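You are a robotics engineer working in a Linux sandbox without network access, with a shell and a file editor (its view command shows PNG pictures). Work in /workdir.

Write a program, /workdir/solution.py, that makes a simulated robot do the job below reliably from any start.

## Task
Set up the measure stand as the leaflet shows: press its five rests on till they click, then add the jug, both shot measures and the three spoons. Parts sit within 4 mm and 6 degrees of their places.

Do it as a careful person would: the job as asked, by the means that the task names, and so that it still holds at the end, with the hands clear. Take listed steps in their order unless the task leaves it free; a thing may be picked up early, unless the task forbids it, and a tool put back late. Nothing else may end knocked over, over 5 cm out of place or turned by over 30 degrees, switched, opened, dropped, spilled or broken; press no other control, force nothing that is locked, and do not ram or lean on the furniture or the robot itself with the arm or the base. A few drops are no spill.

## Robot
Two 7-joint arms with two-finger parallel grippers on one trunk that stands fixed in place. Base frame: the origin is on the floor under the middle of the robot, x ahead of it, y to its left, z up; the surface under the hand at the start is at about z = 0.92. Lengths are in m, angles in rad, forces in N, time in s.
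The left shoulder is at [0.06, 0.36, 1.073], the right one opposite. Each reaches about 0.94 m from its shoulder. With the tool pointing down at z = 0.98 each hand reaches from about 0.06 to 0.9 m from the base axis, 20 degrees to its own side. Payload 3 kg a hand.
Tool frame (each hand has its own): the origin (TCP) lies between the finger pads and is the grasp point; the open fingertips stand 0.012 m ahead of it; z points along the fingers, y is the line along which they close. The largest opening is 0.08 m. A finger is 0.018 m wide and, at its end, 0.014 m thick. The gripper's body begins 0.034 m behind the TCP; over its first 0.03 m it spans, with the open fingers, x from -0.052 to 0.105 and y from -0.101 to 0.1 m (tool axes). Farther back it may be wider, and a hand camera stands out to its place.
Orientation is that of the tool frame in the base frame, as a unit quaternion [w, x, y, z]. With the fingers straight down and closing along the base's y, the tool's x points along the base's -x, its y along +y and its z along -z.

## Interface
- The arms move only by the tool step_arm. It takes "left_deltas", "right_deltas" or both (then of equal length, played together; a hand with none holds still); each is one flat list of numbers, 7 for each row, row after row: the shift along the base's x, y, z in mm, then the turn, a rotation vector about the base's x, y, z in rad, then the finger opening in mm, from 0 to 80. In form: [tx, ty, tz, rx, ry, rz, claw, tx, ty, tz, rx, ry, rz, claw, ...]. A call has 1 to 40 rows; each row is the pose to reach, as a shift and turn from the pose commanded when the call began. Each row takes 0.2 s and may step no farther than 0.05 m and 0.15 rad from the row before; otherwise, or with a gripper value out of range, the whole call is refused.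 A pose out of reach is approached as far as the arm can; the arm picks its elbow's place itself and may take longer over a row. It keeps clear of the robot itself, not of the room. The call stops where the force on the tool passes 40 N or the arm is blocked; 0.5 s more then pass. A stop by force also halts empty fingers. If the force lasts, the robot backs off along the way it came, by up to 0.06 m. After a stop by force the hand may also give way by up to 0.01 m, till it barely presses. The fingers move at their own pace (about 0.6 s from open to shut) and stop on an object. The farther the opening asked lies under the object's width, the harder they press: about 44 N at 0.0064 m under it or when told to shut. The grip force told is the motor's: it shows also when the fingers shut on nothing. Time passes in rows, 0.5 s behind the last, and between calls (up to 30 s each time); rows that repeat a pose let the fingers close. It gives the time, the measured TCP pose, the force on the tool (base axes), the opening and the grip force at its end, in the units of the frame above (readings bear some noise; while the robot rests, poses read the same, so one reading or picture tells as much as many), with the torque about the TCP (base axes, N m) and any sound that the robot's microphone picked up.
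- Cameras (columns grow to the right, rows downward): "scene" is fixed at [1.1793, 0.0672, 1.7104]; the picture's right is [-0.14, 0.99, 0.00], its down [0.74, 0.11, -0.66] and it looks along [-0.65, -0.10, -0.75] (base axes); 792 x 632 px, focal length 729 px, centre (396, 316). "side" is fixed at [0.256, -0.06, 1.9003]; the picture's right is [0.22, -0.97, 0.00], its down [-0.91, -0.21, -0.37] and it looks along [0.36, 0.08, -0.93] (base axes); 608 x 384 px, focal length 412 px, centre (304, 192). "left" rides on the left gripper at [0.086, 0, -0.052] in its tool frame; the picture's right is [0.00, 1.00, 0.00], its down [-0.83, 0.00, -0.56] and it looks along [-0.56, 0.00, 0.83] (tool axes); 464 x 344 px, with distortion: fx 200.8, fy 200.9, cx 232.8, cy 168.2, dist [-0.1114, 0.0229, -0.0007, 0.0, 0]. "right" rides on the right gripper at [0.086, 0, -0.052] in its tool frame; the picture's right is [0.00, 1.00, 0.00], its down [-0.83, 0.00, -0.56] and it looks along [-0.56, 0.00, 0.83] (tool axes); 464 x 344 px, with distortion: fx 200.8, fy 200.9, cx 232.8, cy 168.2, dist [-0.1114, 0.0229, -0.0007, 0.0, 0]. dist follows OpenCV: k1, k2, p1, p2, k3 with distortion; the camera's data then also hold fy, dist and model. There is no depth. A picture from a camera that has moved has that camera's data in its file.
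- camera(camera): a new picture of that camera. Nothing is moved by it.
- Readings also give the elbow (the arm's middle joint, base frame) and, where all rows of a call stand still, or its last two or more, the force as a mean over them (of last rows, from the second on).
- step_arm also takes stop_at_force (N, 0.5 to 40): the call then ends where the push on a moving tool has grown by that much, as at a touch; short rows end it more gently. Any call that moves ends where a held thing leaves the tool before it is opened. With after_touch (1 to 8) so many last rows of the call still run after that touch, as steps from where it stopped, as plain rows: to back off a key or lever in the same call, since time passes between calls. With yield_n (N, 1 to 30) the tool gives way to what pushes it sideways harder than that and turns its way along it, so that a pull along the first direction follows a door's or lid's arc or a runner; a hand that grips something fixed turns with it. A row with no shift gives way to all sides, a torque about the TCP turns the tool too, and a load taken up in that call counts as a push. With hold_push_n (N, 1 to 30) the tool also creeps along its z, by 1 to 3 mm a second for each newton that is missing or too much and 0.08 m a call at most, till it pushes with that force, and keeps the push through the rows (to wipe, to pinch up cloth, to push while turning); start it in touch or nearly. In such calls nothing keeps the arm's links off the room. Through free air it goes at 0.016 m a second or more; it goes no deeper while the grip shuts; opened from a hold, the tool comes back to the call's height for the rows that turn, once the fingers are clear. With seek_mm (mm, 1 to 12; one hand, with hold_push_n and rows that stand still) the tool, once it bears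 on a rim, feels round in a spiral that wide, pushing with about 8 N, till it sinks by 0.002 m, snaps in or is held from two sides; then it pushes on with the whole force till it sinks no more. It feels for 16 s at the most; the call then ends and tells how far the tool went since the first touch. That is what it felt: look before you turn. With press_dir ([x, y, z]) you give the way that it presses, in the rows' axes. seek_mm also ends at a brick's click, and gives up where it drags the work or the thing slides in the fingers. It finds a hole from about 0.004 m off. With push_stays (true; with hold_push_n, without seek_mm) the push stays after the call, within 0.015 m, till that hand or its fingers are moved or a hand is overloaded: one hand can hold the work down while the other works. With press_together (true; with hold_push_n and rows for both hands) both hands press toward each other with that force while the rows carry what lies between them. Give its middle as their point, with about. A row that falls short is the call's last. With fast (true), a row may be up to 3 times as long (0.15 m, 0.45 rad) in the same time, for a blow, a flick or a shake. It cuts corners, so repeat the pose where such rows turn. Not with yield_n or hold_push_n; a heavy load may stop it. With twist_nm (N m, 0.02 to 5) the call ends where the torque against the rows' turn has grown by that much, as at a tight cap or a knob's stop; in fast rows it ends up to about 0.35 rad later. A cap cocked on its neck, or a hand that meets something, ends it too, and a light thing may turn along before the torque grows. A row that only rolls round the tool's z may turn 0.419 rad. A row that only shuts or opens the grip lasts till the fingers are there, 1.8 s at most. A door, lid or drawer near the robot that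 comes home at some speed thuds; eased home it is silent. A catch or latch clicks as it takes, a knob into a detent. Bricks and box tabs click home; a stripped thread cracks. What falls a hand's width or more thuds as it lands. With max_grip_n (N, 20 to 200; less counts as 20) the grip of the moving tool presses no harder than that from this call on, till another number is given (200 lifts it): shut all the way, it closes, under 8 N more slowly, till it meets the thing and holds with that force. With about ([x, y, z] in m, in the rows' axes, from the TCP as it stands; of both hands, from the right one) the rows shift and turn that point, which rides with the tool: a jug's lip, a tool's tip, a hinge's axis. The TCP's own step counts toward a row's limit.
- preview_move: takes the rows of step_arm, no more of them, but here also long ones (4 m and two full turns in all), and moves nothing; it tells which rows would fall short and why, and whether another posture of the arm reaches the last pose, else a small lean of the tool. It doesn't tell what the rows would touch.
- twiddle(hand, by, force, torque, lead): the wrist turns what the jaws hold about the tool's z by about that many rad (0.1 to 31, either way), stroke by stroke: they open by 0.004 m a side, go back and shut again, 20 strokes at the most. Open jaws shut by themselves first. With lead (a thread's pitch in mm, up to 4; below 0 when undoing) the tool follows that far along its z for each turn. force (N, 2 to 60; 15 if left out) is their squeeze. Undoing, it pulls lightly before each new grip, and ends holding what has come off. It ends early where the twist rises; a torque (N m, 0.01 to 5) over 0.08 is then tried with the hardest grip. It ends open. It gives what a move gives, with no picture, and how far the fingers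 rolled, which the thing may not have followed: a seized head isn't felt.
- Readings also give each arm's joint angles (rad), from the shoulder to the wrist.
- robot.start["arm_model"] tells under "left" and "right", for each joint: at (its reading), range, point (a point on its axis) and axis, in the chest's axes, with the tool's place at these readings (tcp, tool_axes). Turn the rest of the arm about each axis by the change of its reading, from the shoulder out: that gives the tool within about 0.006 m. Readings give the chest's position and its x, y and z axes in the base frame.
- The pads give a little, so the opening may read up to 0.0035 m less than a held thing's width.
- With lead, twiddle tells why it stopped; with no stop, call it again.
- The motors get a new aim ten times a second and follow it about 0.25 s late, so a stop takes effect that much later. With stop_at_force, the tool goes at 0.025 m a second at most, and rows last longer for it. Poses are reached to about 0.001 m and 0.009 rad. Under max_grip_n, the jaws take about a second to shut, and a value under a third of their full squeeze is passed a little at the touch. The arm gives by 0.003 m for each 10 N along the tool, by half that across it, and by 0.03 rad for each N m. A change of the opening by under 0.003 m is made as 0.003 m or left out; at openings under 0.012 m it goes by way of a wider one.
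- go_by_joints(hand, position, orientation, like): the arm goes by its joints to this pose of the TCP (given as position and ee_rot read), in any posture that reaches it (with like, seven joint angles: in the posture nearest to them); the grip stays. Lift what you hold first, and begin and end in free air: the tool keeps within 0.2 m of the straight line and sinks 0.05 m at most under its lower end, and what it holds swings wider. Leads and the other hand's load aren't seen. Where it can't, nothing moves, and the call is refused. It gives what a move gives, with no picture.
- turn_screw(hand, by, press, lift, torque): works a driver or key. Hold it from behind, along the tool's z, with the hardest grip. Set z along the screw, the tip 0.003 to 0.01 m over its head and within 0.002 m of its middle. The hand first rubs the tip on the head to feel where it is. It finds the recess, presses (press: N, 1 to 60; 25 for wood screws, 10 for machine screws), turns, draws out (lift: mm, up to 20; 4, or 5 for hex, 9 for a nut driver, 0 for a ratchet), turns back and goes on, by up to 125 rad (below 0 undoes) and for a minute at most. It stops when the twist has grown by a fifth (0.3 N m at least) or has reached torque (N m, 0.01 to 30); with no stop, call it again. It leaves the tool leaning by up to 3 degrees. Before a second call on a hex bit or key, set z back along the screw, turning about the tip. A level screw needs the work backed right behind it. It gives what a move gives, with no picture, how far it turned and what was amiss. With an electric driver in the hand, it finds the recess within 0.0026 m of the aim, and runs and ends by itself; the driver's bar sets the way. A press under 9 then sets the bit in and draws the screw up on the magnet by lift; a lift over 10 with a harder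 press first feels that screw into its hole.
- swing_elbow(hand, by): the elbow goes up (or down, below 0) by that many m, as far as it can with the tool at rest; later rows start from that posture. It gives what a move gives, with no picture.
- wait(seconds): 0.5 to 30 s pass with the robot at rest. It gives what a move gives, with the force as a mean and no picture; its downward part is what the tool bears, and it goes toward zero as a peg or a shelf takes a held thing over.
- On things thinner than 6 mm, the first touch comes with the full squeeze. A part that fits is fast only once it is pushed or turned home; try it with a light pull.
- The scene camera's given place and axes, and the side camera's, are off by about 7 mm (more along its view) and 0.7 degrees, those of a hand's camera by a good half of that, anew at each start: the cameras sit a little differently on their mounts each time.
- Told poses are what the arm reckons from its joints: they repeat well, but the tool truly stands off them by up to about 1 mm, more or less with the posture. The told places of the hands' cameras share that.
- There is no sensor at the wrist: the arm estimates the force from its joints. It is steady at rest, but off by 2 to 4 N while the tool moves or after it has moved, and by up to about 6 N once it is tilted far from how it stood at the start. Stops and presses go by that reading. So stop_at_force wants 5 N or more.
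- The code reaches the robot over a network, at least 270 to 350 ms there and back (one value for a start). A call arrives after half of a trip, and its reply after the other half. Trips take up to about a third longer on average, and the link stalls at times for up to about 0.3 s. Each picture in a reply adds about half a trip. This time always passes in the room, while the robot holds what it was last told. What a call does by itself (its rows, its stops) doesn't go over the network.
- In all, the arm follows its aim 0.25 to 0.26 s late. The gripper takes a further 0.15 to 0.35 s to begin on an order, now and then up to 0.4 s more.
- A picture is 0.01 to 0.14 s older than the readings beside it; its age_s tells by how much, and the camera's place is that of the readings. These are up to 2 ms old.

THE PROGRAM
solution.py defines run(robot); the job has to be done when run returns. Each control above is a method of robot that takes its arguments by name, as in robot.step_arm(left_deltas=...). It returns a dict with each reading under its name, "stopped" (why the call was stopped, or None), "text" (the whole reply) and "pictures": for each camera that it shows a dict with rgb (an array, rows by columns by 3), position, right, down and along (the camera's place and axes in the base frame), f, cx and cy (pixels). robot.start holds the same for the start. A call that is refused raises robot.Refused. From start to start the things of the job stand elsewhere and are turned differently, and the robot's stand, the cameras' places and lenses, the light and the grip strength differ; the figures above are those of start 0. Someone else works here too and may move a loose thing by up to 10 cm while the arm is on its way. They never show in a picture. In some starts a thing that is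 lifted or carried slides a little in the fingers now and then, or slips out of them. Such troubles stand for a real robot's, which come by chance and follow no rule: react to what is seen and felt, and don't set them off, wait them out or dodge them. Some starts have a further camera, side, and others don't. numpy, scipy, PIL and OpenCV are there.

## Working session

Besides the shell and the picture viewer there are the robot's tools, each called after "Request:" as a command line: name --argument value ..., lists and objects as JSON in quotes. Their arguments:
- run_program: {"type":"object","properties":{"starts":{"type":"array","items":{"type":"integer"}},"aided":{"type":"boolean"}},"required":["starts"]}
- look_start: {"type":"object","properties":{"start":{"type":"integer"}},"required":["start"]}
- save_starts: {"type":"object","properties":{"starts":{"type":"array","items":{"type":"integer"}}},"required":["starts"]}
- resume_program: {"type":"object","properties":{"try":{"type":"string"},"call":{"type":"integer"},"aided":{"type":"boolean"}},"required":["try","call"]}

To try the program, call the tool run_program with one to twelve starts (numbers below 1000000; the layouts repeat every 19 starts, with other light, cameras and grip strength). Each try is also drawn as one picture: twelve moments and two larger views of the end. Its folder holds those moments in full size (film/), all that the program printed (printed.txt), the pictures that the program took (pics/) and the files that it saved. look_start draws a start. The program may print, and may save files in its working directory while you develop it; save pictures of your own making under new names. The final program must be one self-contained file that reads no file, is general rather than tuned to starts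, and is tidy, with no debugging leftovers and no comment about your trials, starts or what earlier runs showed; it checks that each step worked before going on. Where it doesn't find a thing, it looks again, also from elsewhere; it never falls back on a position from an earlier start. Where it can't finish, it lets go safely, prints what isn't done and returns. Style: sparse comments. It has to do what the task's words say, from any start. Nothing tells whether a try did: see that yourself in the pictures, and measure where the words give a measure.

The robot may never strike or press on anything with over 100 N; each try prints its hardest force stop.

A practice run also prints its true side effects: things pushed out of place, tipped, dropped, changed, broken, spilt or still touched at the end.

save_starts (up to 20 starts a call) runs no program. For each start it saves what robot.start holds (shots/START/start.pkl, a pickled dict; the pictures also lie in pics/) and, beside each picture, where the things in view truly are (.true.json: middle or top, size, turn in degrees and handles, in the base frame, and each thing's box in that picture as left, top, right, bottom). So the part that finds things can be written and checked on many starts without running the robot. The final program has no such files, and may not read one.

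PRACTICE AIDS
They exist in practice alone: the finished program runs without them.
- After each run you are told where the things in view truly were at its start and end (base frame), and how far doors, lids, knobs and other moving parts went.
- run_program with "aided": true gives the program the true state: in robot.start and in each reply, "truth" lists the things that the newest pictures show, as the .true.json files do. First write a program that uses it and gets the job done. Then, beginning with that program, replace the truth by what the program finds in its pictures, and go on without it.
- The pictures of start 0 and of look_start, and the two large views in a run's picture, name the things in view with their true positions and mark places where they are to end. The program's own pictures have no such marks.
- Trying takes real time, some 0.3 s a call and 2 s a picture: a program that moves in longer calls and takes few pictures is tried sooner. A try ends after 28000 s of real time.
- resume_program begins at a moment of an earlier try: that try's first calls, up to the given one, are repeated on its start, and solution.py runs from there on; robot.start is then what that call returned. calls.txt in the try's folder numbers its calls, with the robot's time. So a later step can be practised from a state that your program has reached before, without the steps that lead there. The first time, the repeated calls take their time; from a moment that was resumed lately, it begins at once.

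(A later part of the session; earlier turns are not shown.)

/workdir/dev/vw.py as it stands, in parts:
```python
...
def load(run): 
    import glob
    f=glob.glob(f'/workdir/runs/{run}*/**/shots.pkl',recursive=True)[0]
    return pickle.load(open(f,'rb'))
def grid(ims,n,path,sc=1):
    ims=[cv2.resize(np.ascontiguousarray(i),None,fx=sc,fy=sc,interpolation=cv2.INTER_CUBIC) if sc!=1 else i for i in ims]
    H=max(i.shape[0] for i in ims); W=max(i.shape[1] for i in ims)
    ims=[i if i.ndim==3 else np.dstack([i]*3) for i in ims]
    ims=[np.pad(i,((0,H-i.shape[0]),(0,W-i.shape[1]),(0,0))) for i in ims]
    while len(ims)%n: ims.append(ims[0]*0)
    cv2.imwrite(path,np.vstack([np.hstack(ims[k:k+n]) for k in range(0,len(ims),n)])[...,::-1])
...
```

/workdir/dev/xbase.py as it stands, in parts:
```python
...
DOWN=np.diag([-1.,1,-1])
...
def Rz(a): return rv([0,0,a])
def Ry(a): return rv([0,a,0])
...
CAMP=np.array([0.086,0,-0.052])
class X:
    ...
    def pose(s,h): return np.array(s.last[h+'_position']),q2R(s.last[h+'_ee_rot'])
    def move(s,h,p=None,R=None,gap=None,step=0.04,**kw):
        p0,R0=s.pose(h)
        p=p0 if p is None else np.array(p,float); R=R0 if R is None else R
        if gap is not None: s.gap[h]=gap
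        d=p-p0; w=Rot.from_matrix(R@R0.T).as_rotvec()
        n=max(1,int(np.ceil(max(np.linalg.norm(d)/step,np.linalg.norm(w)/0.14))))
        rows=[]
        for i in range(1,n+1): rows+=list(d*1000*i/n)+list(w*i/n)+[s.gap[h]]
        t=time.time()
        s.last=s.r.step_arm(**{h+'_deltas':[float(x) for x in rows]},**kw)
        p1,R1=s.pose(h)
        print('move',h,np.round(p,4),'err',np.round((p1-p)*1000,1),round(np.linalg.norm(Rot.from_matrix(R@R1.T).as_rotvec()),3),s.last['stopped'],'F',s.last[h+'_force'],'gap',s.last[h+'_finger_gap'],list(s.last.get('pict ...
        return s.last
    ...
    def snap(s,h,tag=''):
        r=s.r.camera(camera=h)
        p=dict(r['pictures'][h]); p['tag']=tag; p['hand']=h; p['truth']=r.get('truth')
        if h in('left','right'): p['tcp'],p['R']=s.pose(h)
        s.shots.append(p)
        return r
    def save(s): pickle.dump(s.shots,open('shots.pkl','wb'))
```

Request:
run_program --starts '[13]' --aided true

```text
start 13: the program ran to its end; ended at 90 s after 71 calls; force stops 0; side effects: none; picture: runs/003_start13/film.png
truly, at the start (base frame, m): walnut measure stand middle [0.686, -0.048, 0.931], turned -90.0 degrees; measuring jug middle [0.537, 0.364, 0.974], turned -33.0 degrees; double shot measure middle [0.511, 0.058, 0.958], turned -72.0 degrees; single shot measure middle [0.742, 0.274, 0.933], turned 56.0 degrees; measuring tablespoon middle [0.623, 0.179, 0.925], turned -81.0 degrees; measuring teaspoon middle [0.5, 0.187, 0.923], turned -73.0 degrees; bar spoon middle [0.596, -0.062, 0.932], turned -92.0 degrees; brass fork rest middle [0.52, -0.003, 0.928], turned -32.0 degrees; brass fork rest middle [0.524, -0.091, 0.936], turned 46.0 degrees; large spoon cup middle [0.506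, -0.144, 0.937], turned -91.0 degrees; small spoon cup middle [0.506, -0.204, 0.939], turned -91.0 degrees; notched handle rest middle [0.505, -0.284, 0.945], turned -1.0 degrees; narrow parts board middle [0.506, -0.179, 0.926], turned -91.0 degrees; ice tongs middle [0.558, -0.465, 0.931], turned -87.0 degrees; cocktail strainer middle [0.694, -0.338, 0.927], turned -82.0 degrees; shaker lid middle [0.885, -0.365, 1.07], turned -90.0 degrees
truly, at the end (base frame, m): walnut measure stand middle [0.686, -0.048, 0.931], turned -90.0 degrees; measuring jug middle [0.537, 0.364, 0.974], turned -33.0 degrees; double shot measure middle [0.511, 0.058, 0.958], turned -72.0 degrees; single shot measure middle [0.742, 0.274, 0.933], turned 56.0 degrees; measuring tablespoon middle [0.623, 0.179, 0.925], turned -81.0 degrees; measuring teaspoon middle [0.5, 0.187, 0.923], turned -73.0 degrees; bar spoon middle [0.596, -0.062, 0.932], turned -92.0 degrees; brass fork rest middle [0.52, -0.003, 0.928], turned -32.0 degrees; brass fork rest middle [0.524, -0.091, 0.936], turned 46.0 degrees; large spoon cup middle [0.506, -0.144, 0.937], turned -91.0 degrees; small spoon cup middle [0.506, -0.204, 0.939], turned -91.0 degrees; notched handle rest middle [0.505, -0.284, 0.945], turned -1.0 degrees; measure stand leaflet middle [0.862, -0.05, 1.053], turned -90.0 degrees; narrow parts board middle [0.506, -0.179, 0.926], turned -91.0 degrees; cocktail strainer middle [0.694, -0.338, 0.927], turned -82.0 degrees; shaker lid middle [0.885, -0.365, 1.07], turned -90.0 degrees
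 -0.1439  1.05  ] err [-0.9 -0.1 -0.2] 0.0 None F [0.5, 0.8, -2.2] gap 0.08 [] 0.9
move right [ 0.605 -0.091  1.05 ] err [-0.  -0.4  0.2] 0.006 None F [1.0, -1.9, -1.3] gap 0.08 [] 1.0
move right [ 0.605  -0.091   0.9758] err [0.5 0.6 0.5] 0.008 None F [2.6, 0.2, -0.6] gap 0.08 [] 1.0
move right [ 0.605  -0.091   0.9758] err [ 0.6 -0.7 -0.8] 0.008 None F [1.8, 1.0, -1.3] gap 0.08 [] 0.7
move right [ 0.6056 -0.0917  1.05  ] err [-1.  -0.1  0.2] 0.002 None F [0.4, 1.7, -1.8] gap 0.08 [] 0.9
move right [ 0.545 -0.091  1.05 ] err [ 0.5  0.  -1. ] 0.009 None F [0.6, 0.6, -0.9] gap 0.08 [] 0.9
move right [ 0.545  -0.091   0.9907] err [-0.1  0.3  0.4] 0.006 None F [-0.4, 1.1, -0.9] gap 0.08 [] 1.1
move right [ 0.545  -0.091   0.9907] err [-0.3  0.2  0.8] 0.011 None F [0.1, 1.3, -2.0] gap 0.08 [] 0.6
move right [ 0.5447 -0.0908  1.05  ] err [0. 0. 0.] 0.0 None F [1.3, 0.5, -2.4] gap 0.08 [] 0.8
move right [ 0.7538 -0.138   1.05  ] err [-8.3  2.4  0.6] 0.024 None F [1.8, -0.3, -0.5] gap 0.08 [] 1.5
move right [ 0.7538 -0.138   1.0271] err [-7.1  1.5 14. ] 0.021 None F [1.1, 1.4, -1.0] gap 0.08 [] 0.9
move right [ 0.7538 -0.138   1.0271] err [-6.5  0.2 12.2] 0.012 None F [0.8, 0.0, -1.6] gap 0.08 [] 0.6
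move right [ 0.7473 -0.1378  1.05  ] err [-2.1 -0.4 -0.3] 0.012 None F [0.2, -0.3, -1.0] gap 0.08 [] 1.1
move right [ 0.7538 -0.048   1.05  ] err [ -8.5 -90.3  -1.3] 0.021 None F [0.1, 0.1, -0.4] gap 0.08 [] 0.8
move right [ 0.7538 -0.048   1.0271] err [ -9.2 -85.3  20. ] 0.021 None F [2.2, 0.5, 0.1] gap 0.08 [] 1.0
move right [ 0.7538 -0.048   1.0271] err [ -9.6 -81.6  19.2] 0.018 None F [0.9, -0.6, -0.3] gap 0.08 [] 0.7
move right [ 0.7442 -0.1296  1.05  ] err [-1.4 -1.1 -1.9] 0.0 None F [0.9, -0.3, -0.4] gap 0.08 [] 0.9
move right [0.7538 0.042  1.05  ] err [-1.090e+01 -1.722e+02 -1.000e-01] 0.022 None F [1.5, 0.4, -0.2] gap 0.08 [] 0.7
move right [0.7538 0.042  1.0271] err [ -10.6 -168.4   21.7] 0.019 None F [2.3, 0.4, 0.4] gap 0.08 [] 1.0
move right [0.7538 0.042  1.0271] err [ -12.3 -164.5   20.9] 0.017 None F [1.4, 1.2, -0.6] gap 0.08 [] 0.8
move right [ 0.7415 -0.1225  1.05  ] err [ 0.   0.3 -0.7] 0.003 None F [1.5, 0.9, -0.8] gap 0.08 [] 0.9
move right [ 0.7544 -0.048   1.1172] err [-13.5 -74.  -66.8] 0.019 None F [1.5, 1.4, -0.7] gap 0.08 [] 0.7
move right [ 0.7544 -0.048   1.1172] err [-13.8 -72.6 -65.6] 0.019 None F [1.8, 0.2, -1.3] gap 0.08 [] 0.9
move right [ 0.7544 -0.048   1.1172] err [-14.  -71.8 -64.7] 0.021 None F [1.4, -0.8, -1.7] gap 0.08 [] 0.6
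```

```bash
cd /workdir && python3 -c "
import sys; sys.path.insert(0,'dev')
from vw import *
S=load('003')
grid([s['rgb'] for s in S[:12]],4,'v/a.png')
"
```

```text
(no output)
```

View /workdir/v/a.png

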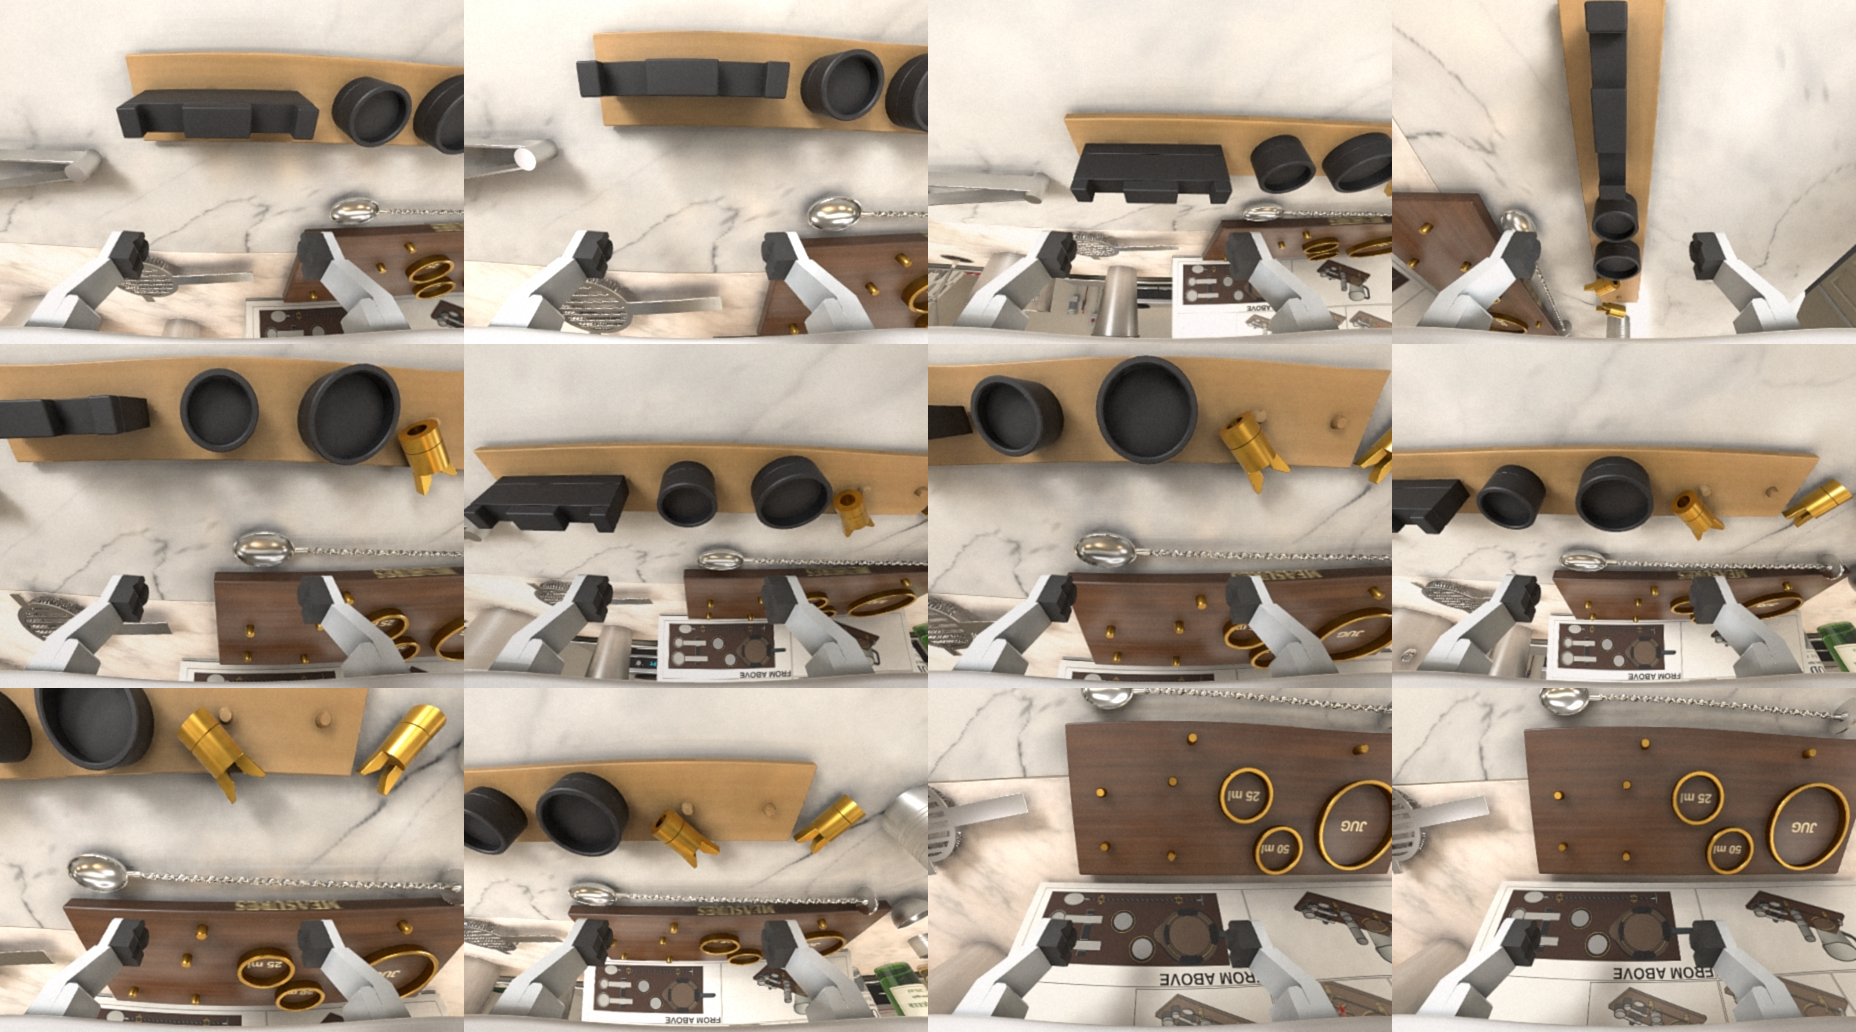

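```bash
cd /workdir && python3 -c "
import sys; sys.path.insert(0,'dev')
from vw import *
S=load('003')
def crop(k,x,y,w,h,sc): return cv2.resize(np.ascontiguousarray(S[k]['rgb'][y:y+h,x:x+w]),None,fx=sc,fy=sc,interpolation=cv2.INTER_CUBIC)
def gam(i): return (255*(i/255.)**0.5).astype('uint8')
grid([crop(8,165,5,120,120,5),crop(8,344,5,120,120,5),crop(6,275,50,120,120,5),gam(crop(2,135,125,200,120,3)),gam(crop(0,110,70,220,120,2.7)),gam(crop(5,0,100,200,120,3))],3,'v/a.png')
"
```

```text
(no output)
```

View /workdir/v/a.png

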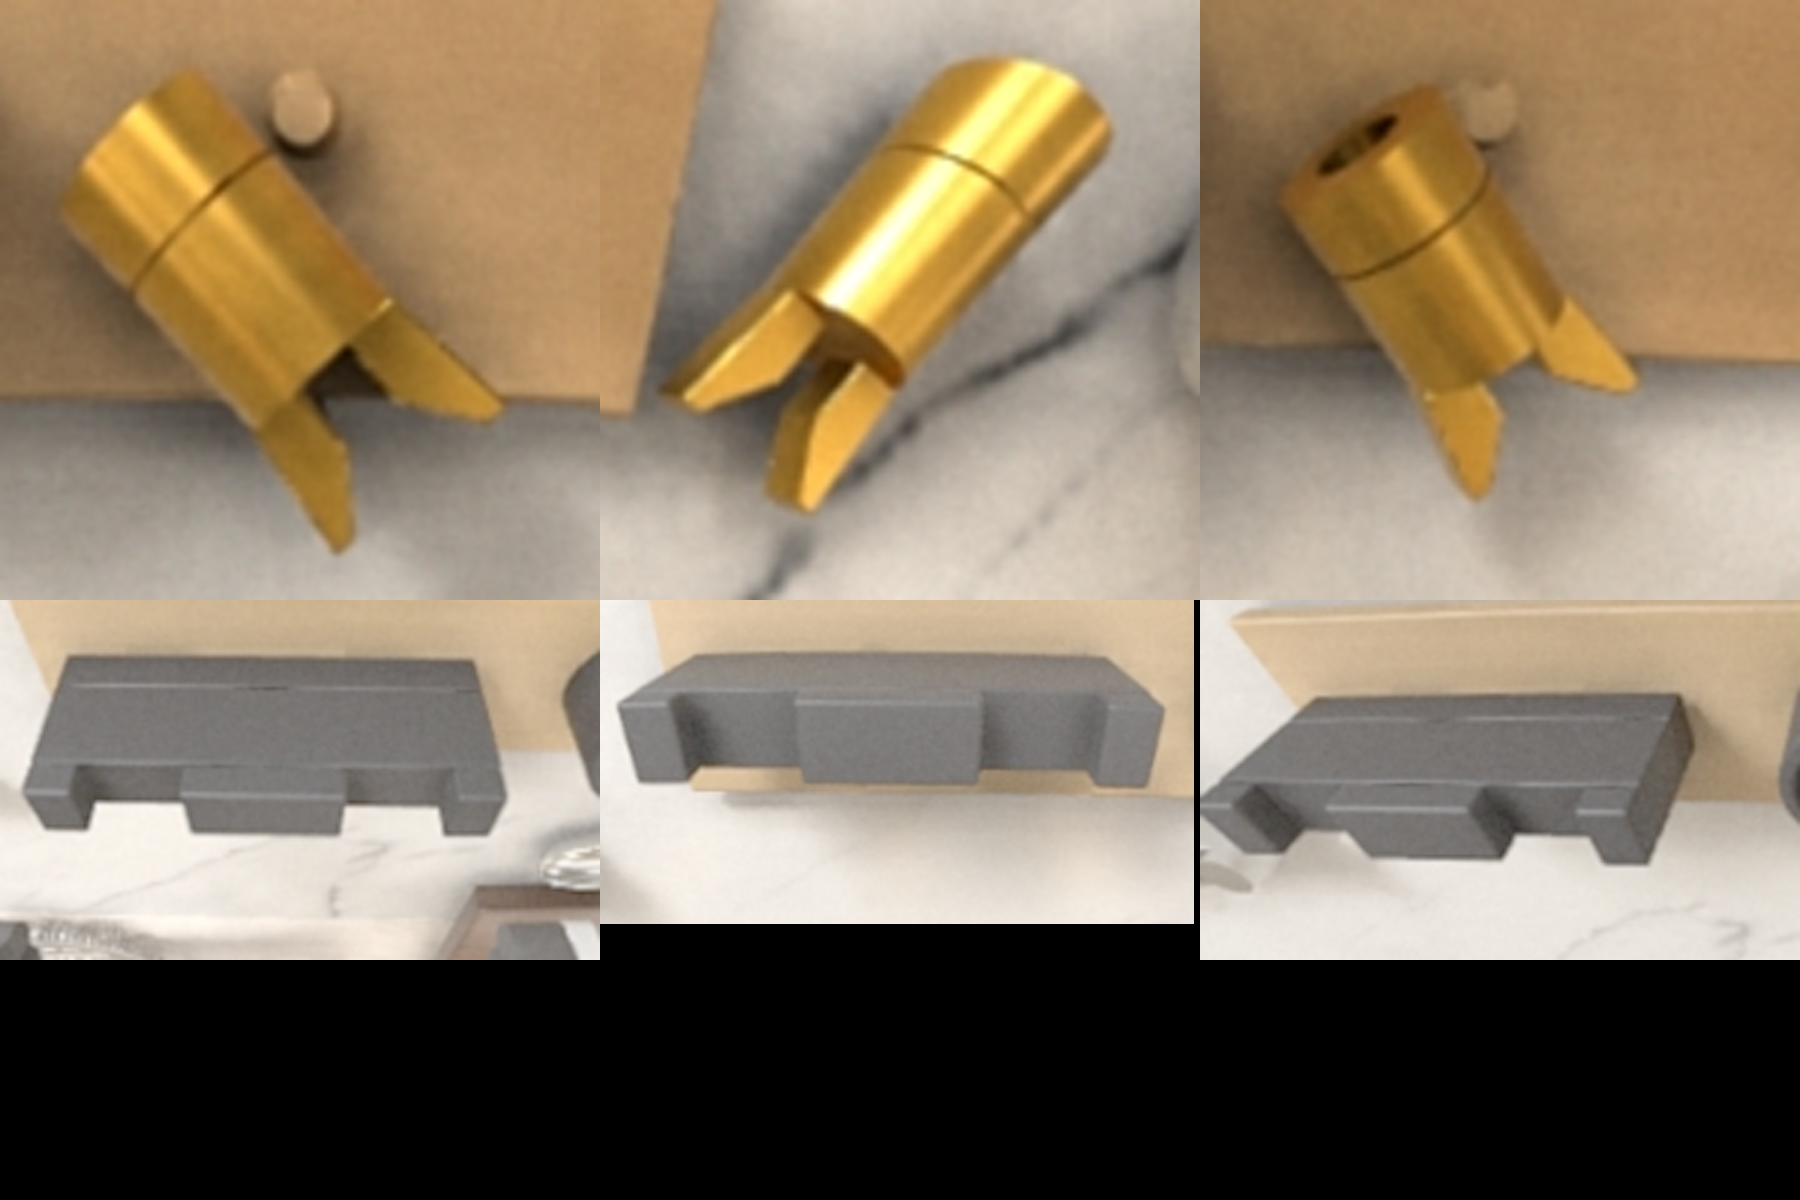

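```bash
cd /workdir && sed -i "s/^        print('move'/        if getattr(s,'v',0) or s.last['stopped'] or np.linalg.norm(p1-p)>0.003: print('move'/" dev/xbase.py && cat dev/xbase.py > solution.py; cat >> solution.py <<'E'
def run(robot):
    x=X(robot)
    T={t['name']:t for t in robot.start['truth']}
    S=np.array(T['walnut measure stand']['centre'])
    x.move('left',[0.40,0.55,1.25])
    def view(h,P,yaw,pitch,dist,up=0.0,tag='',zs=1.08):
        R=Rz(yaw)@Ry(pitch)@DOWN
        al=R@np.array([-0.56*np.cos(up)+0.83*np.sin(up),0,0.83*np.cos(up)+0.56*np.sin(up)])
        c=np.array(P)-al*dist
        p=c-R@CAMP
        cur=x.pose(h)[0]
        if cur[2]<zs-0.01: x.move(h,[cur[0],cur[1],zs])
        x.move(h,[p[0],p[1],max(p[2],zs)],R)
        if p[2]<zs: x.move(h,p,R)
        x.snap(h,tag)
    for yaw,pitch,d,y in ((0,0.3,0.22,0),(0,0,0.2,0),(1.2,0,0.22,0),(-1.2,0,0.22,0),(0,0.1,0.12,-0.1),(0,0.1,0.12,0.0),(0,-0.4,0.14,-0.05)):
        view('right',S+[0,y,0.011],yaw,pitch,d,0.25,'stand')
    B=np.array(T['bar spoon']['centre'])
    view('right',B+[0,-0.11,0],0,0.1,0.1,0.45,'bar')
    view('right',B+[0,-0.11,0],0,-0.4,0.13,0.1,'bar')
    x.move('right',x.pose('right')[0]+[0,0,0.1],DOWN)
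    p0=x.pose('right')[0]; cmd=np.zeros(3)
    for d in ([0,0,0],[0,0,0],[.5,0,0],[.5,0,0],[.5,0,0],[-.5,0,0],[-.5,0,0],[0,.5,0],[0,.5,0],[0,-1,0],[0,0,-.5],[0,0,-.5],[20,0,0],[0,0,0],[-20,0,0],[0,0,0],[0,0,-20],[0,0,0]):
        r=robot.step_arm(right_deltas=list(d)+[0,0,0,80]); cmd+=d; x.last=r
        print(d,np.round((x.pose('right')[0]-p0)*1000-cmd,1),r['right_ee_rot'],r['right_force'])
    x.move('right',[0.4,-0.5,1.25])
    for yaw,pitch,d,y in ((0,0.3,0.22,0),(0,0,0.2,0),(1.2,0,0.22,0),(-1.2,0,0.22,0),(0,0.1,0.12,0.1)):
        view('left',S+[0,y,0.011],yaw,pitch,d,0.25,'stand')
    view('left',B+[0,0.12,0],0,0.1,0.16,0.45,'bar')
    for n in ('measuring tablespoon','measuring teaspoon','single shot measure'):
        P=np.array(T[n]['centre'])
        view('left',P,0,0.1,0.11,0.45,n)
        view('left',P,0,-0.4,0.14,0.1,n)
    P=np.array(T['double shot measure']['centre'])
    view('left',P,0,0.0,0.16,0.3,'double')
    P=np.array(T['measuring jug']['centre'])
    view('left',P,0,0.2,0.18,0.3,'jug')
    view('left',P,0,-0.4,0.2,0.1,'jug')
    view('left',P,1.2,-0.4,0.2,0.1,'jug')
    x.save()
E
```

```text
(no output)
```

Request:
run_program --starts '[1]' --aided true

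```text
start 1: the program ran to its end; ended at 140 s after 100 calls; force stops 0; side effects: none; picture: runs/004_start1/film.png
truly, at the start (base frame, m): walnut measure stand middle [0.636, 0.002, 0.931], turned -90.0 degrees; measuring jug middle [0.56, 0.514, 0.974], turned 148.0 degrees; double shot measure middle [0.462, 0.092, 0.958], turned -78.0 degrees; single shot measure middle [0.688, 0.351, 0.933], turned 21.0 degrees; measuring tablespoon middle [0.571, 0.266, 0.925], turned -89.0 degrees; measuring teaspoon middle [0.485, 0.222, 0.923], turned -114.0 degrees; bar spoon middle [0.541, -0.037, 0.932], turned -88.0 degrees; brass fork rest middle [0.421, 0.03, 0.928], turned -174.0 degrees; brass fork rest middle [0.47, -0.004, 0.936], turned -179.0 degrees; large spoon cup middle [0.444, -0.065, 0.937], turned -65.0 degrees; small spoon cup middle [0.438, -0.18, 0.939], turned 40.0 degrees; notched handle rest middle [0.485, -0.288, 0.933], turned -82.0 degrees; vodka bottle cap middle [0.862, 0.275, 1.196], turned -82.0 degrees; narrow parts board middle [0.462, -0.125, 0.926], turned -90.0 degrees; cocktail strainer middle [0.644, -0.288, 0.927], turned -82.0 degrees; apple liqueur bottle cap middle [0.856, 0.395, 1.161], turned -94.0 degrees
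truly, at the end (base frame, m): walnut measure stand middle [0.636, 0.002, 0.931], turned -90.0 degrees; measuring jug middle [0.56, 0.514, 0.974], turned 148.0 degrees; double shot measure middle [0.462, 0.092, 0.958], turned -78.0 degrees; single shot measure middle [0.688, 0.351, 0.933], turned 21.0 degrees; measuring tablespoon middle [0.571, 0.266, 0.925], turned -89.0 degrees; measuring teaspoon middle [0.485, 0.222, 0.923], turned -114.0 degrees; bar spoon middle [0.541, -0.037, 0.932], turned -88.0 degrees; brass fork rest middle [0.421, 0.03, 0.928], turned -174.0 degrees; brass fork rest middle [0.47, -0.004, 0.936], turned -179.0 degrees; large spoon cup middle [0.444, -0.065, 0.937], turned -65.0 degrees; small spoon cup middle [0.438, -0.18, 0.939], turned 40.0 degrees; notched handle rest middle [0.485, -0.288, 0.933], turned -82.0 degrees; lemon half middle [0.565, 0.726, 0.932], turned -90.0 degrees; apple juice bottle cap middle [0.862, 0.505, 1.106], turned -76.0 degrees; apple liqueur bottle middle [0.856, 0.395, 1.044], turned -94.0 degrees; apple liqueur bottle cap middle [0.856, 0.395, 1.161], turned -94.0 degrees
move right [0.6932 0.002  1.087 ] err [-10.2 -15.3   5.6] 0.023 None F [-1.8, -1.0, 0.5] gap 0.08 [] 1.6
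[0, 0, 0] [ 0.4  0.  -0.7] [0.003, 0.002, 1.0, -0.002] [-0.7, -0.6, 1.3]
[0, 0, 0] [ 0.4  0.  -0.7] [0.003, 0.002, 1.0, -0.002] [-0.6, -0.5, 1.3]
[0.5, 0, 0] [ 0.5  0.5 -0.7] [0.003, 0.002, 1.0, -0.002] [-0.6, -0.6, 0.9]
[0.5, 0, 0] [ 0.1  0.5 -0.7] [0.003, 0.002, 1.0, -0.002] [-0.5, -0.5, 0.8]
[0.5, 0, 0] [ 0.4  0.1 -0.7] [0.002, 0.002, 1.0, -0.002] [-0.9, -0.9, 0.8]
[-0.5, 0, 0] [ 0.8  0.4 -0.6] [0.003, 0.002, 1.0, -0.002] [-0.5, -1.1, 0.6]
[-0.5, 0, 0] [ 0.1  0.  -0.7] [0.003, 0.002, 1.0, -0.002] [0.1, -1.7, 0.8]
[0, 0.5, 0] [ 0.1 -0.5 -0.8] [0.003, 0.002, 1.0, -0.002] [0.2, -1.7, 0.9]
[0, 0.5, 0] [-0.1 -0.1 -0.5] [0.003, 0.002, 1.0, -0.002] [0.1, -1.9, 1.1]
[0, -1, 0] [ 0.3  0.1 -0.7] [0.003, 0.002, 1.0, -0.002] [0.2, -1.7, 0.7]
[0, 0, -0.5] [ 0.3  0.1 -0.2] [0.003, 0.002, 1.0, -0.002] [0.1, -1.7, 0.7]
[0, 0, -0.5] [ 0.5 -0.1 -0.6] [0.003, 0.002, 1.0, -0.002] [-0.1, -2.1, 0.6]
[20, 0, 0] [ 0.2 -0.2 -1.1] [0.002, 0.002, 1.0, -0.002] [-0.9, -2.0, 1.2]
[0, 0, 0] [ 0.2 -0.1 -1.1] [0.003, 0.002, 1.0, -0.002] [-0.5, -1.8, 1.7]
[-20, 0, 0] [ 0.9 -0.3 -1.2] [0.003, 0.002, 1.0, -0.002] [-0.6, -1.1, 1.0]
[0, 0, 0] [ 0.6 -0.3 -1. ] [0.003, 0.002, 1.0, -0.002] [-0.5, -1.2, 1.5]
[0, 0, -20] [ 0.1 -0.2  0.2] [0.003, 0.002, 1.0, -0.002] [0.5, -0.4, 0.8]
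[0, 0, 0] [ 0.3 -0.2  0.1] [0.003, 0.002, 1.0, -0.002] [0.7, -0.4, 0.5]
move left [0.6932 0.002  1.087 ] err [-9.4 16.4  4.9] 0.011 None F [2.4, 0.9, -0.2] gap 0.08 [] 3.2
```

```bash
cd /workdir && python3 -c "
import sys; sys.path.insert(0,'dev')
from vw import *
S=load('004')
print(len(S))
grid([s['rgb'] for s in S[:4]+S[4:5]+S[6:9]+S[14:]],4,'v/a.png')
"
```

```text
25
```

View /workdir/v/a.png

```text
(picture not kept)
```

```bash
cd /workdir
mkdir -p src && cat > src/a_geom.py <<'E'
"""Sets up the measure stand as its leaflet shows.

Parts are found by fitting their shapes to the hand cameras' pictures. Poses are 4x4 matrices in
the base frame; a part's origin is the middle of its underside, with z up.
"""
import itertools

import cv2
import numpy as np
from scipy.spatial.transform import Rotation

MM = 0.001
DEG = np.pi / 180
X, Y, Z = np.eye(3)
HANDS = ("right", "left")


class Trouble(Exception):
    """A step did not work; the scene has to be looked at again."""


# ---------------------------------------------------------------- geometry

def unit(v):
    return v / np.maximum(np.linalg.norm(v, axis=-1, keepdims=True), 1e-12)


def shift(*xyz):
    pose = np.eye(4)
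    pose[:3, 3] = xyz[0] if len(xyz) == 1 else xyz
    return pose


def turn(vector, about=None):
    pose = np.eye(4)
    pose[:3, :3] = cv2.Rodrigues(np.asarray(vector, float))[0]
    if about is not None:
        pose[:3, 3] = about - pose[:3, :3] @ about
    return pose


def inv(pose):
    out = np.eye(4)
    out[:3, :3] = pose[:3, :3].T
    out[:3, 3] = -out[:3, :3] @ pose[:3, 3]
    return out


def apply(pose, points):
    return np.asarray(points) @ pose[:3, :3].T + pose[:3, 3]


def offset(a, b):
    """The turn and the shift, in base axes, that lead from pose a to pose b."""
    return np.r_[Rotation.from_matrix(b[:3, :3] @ a[:3, :3].T).as_rotvec(), b[:3, 3] - a[:3, 3]]


def nudge(pose, step):
    return shift(step[3:]) @ turn(step[:3], pose[:3, 3]) @ pose


def distance(a, b):
    step = offset(a, b)
    return np.linalg.norm(step[3:]), np.linalg.norm(step[:3])


def wrap(angle, period=2 * np.pi):
    return (angle + period / 2) % period - period / 2


def yaw_of(pose):
    return np.arctan2(pose[1, 0] - pose[0, 1], pose[0, 0] + pose[1, 1])


def tilt_of(pose):
    return np.arccos(np.clip(pose[2, 2], -1, 1))


def box(xs, ys, zs):
    return np.array(list(itertools.product(xs, ys, zs)), float) * MM


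def circle(r, z, x=0, y=0, ry=None, n=36):
    a = np.arange(n) * 2 * np.pi / n
    return np.c_[x + r * np.cos(a), y + (ry or r) * np.sin(a), np.full(n, z)] * MM


def lathe(profile, x=0, y=0, n=36):
    return np.vstack([circle(r, z, x, y, n=n) for r, z in profile])


E
cat > /tmp/z.py <<'E'
import sys; sys.path.insert(0,'/workdir/dev')
from vw import *
S=load('004')
def crop(k,x,y,w,h,sc): return cv2.resize(np.ascontiguousarray(S[k]['rgb'][y:y+h,x:x+w]),None,fx=sc,fy=sc,interpolation=cv2.INTER_CUBIC)
grid([crop(7,290,150,174,120,3.5),crop(7,165,25,174,120,3.5),crop(8,180,100,174,120,3.5),crop(16,145,105,174,120,3.5),crop(14,200,20,174,120,3.5),crop(4,20,220,174,120,3.5)],3,'/workdir/v/a.png')
E
python3 /tmp/z.py
```

```text
(no output)
```

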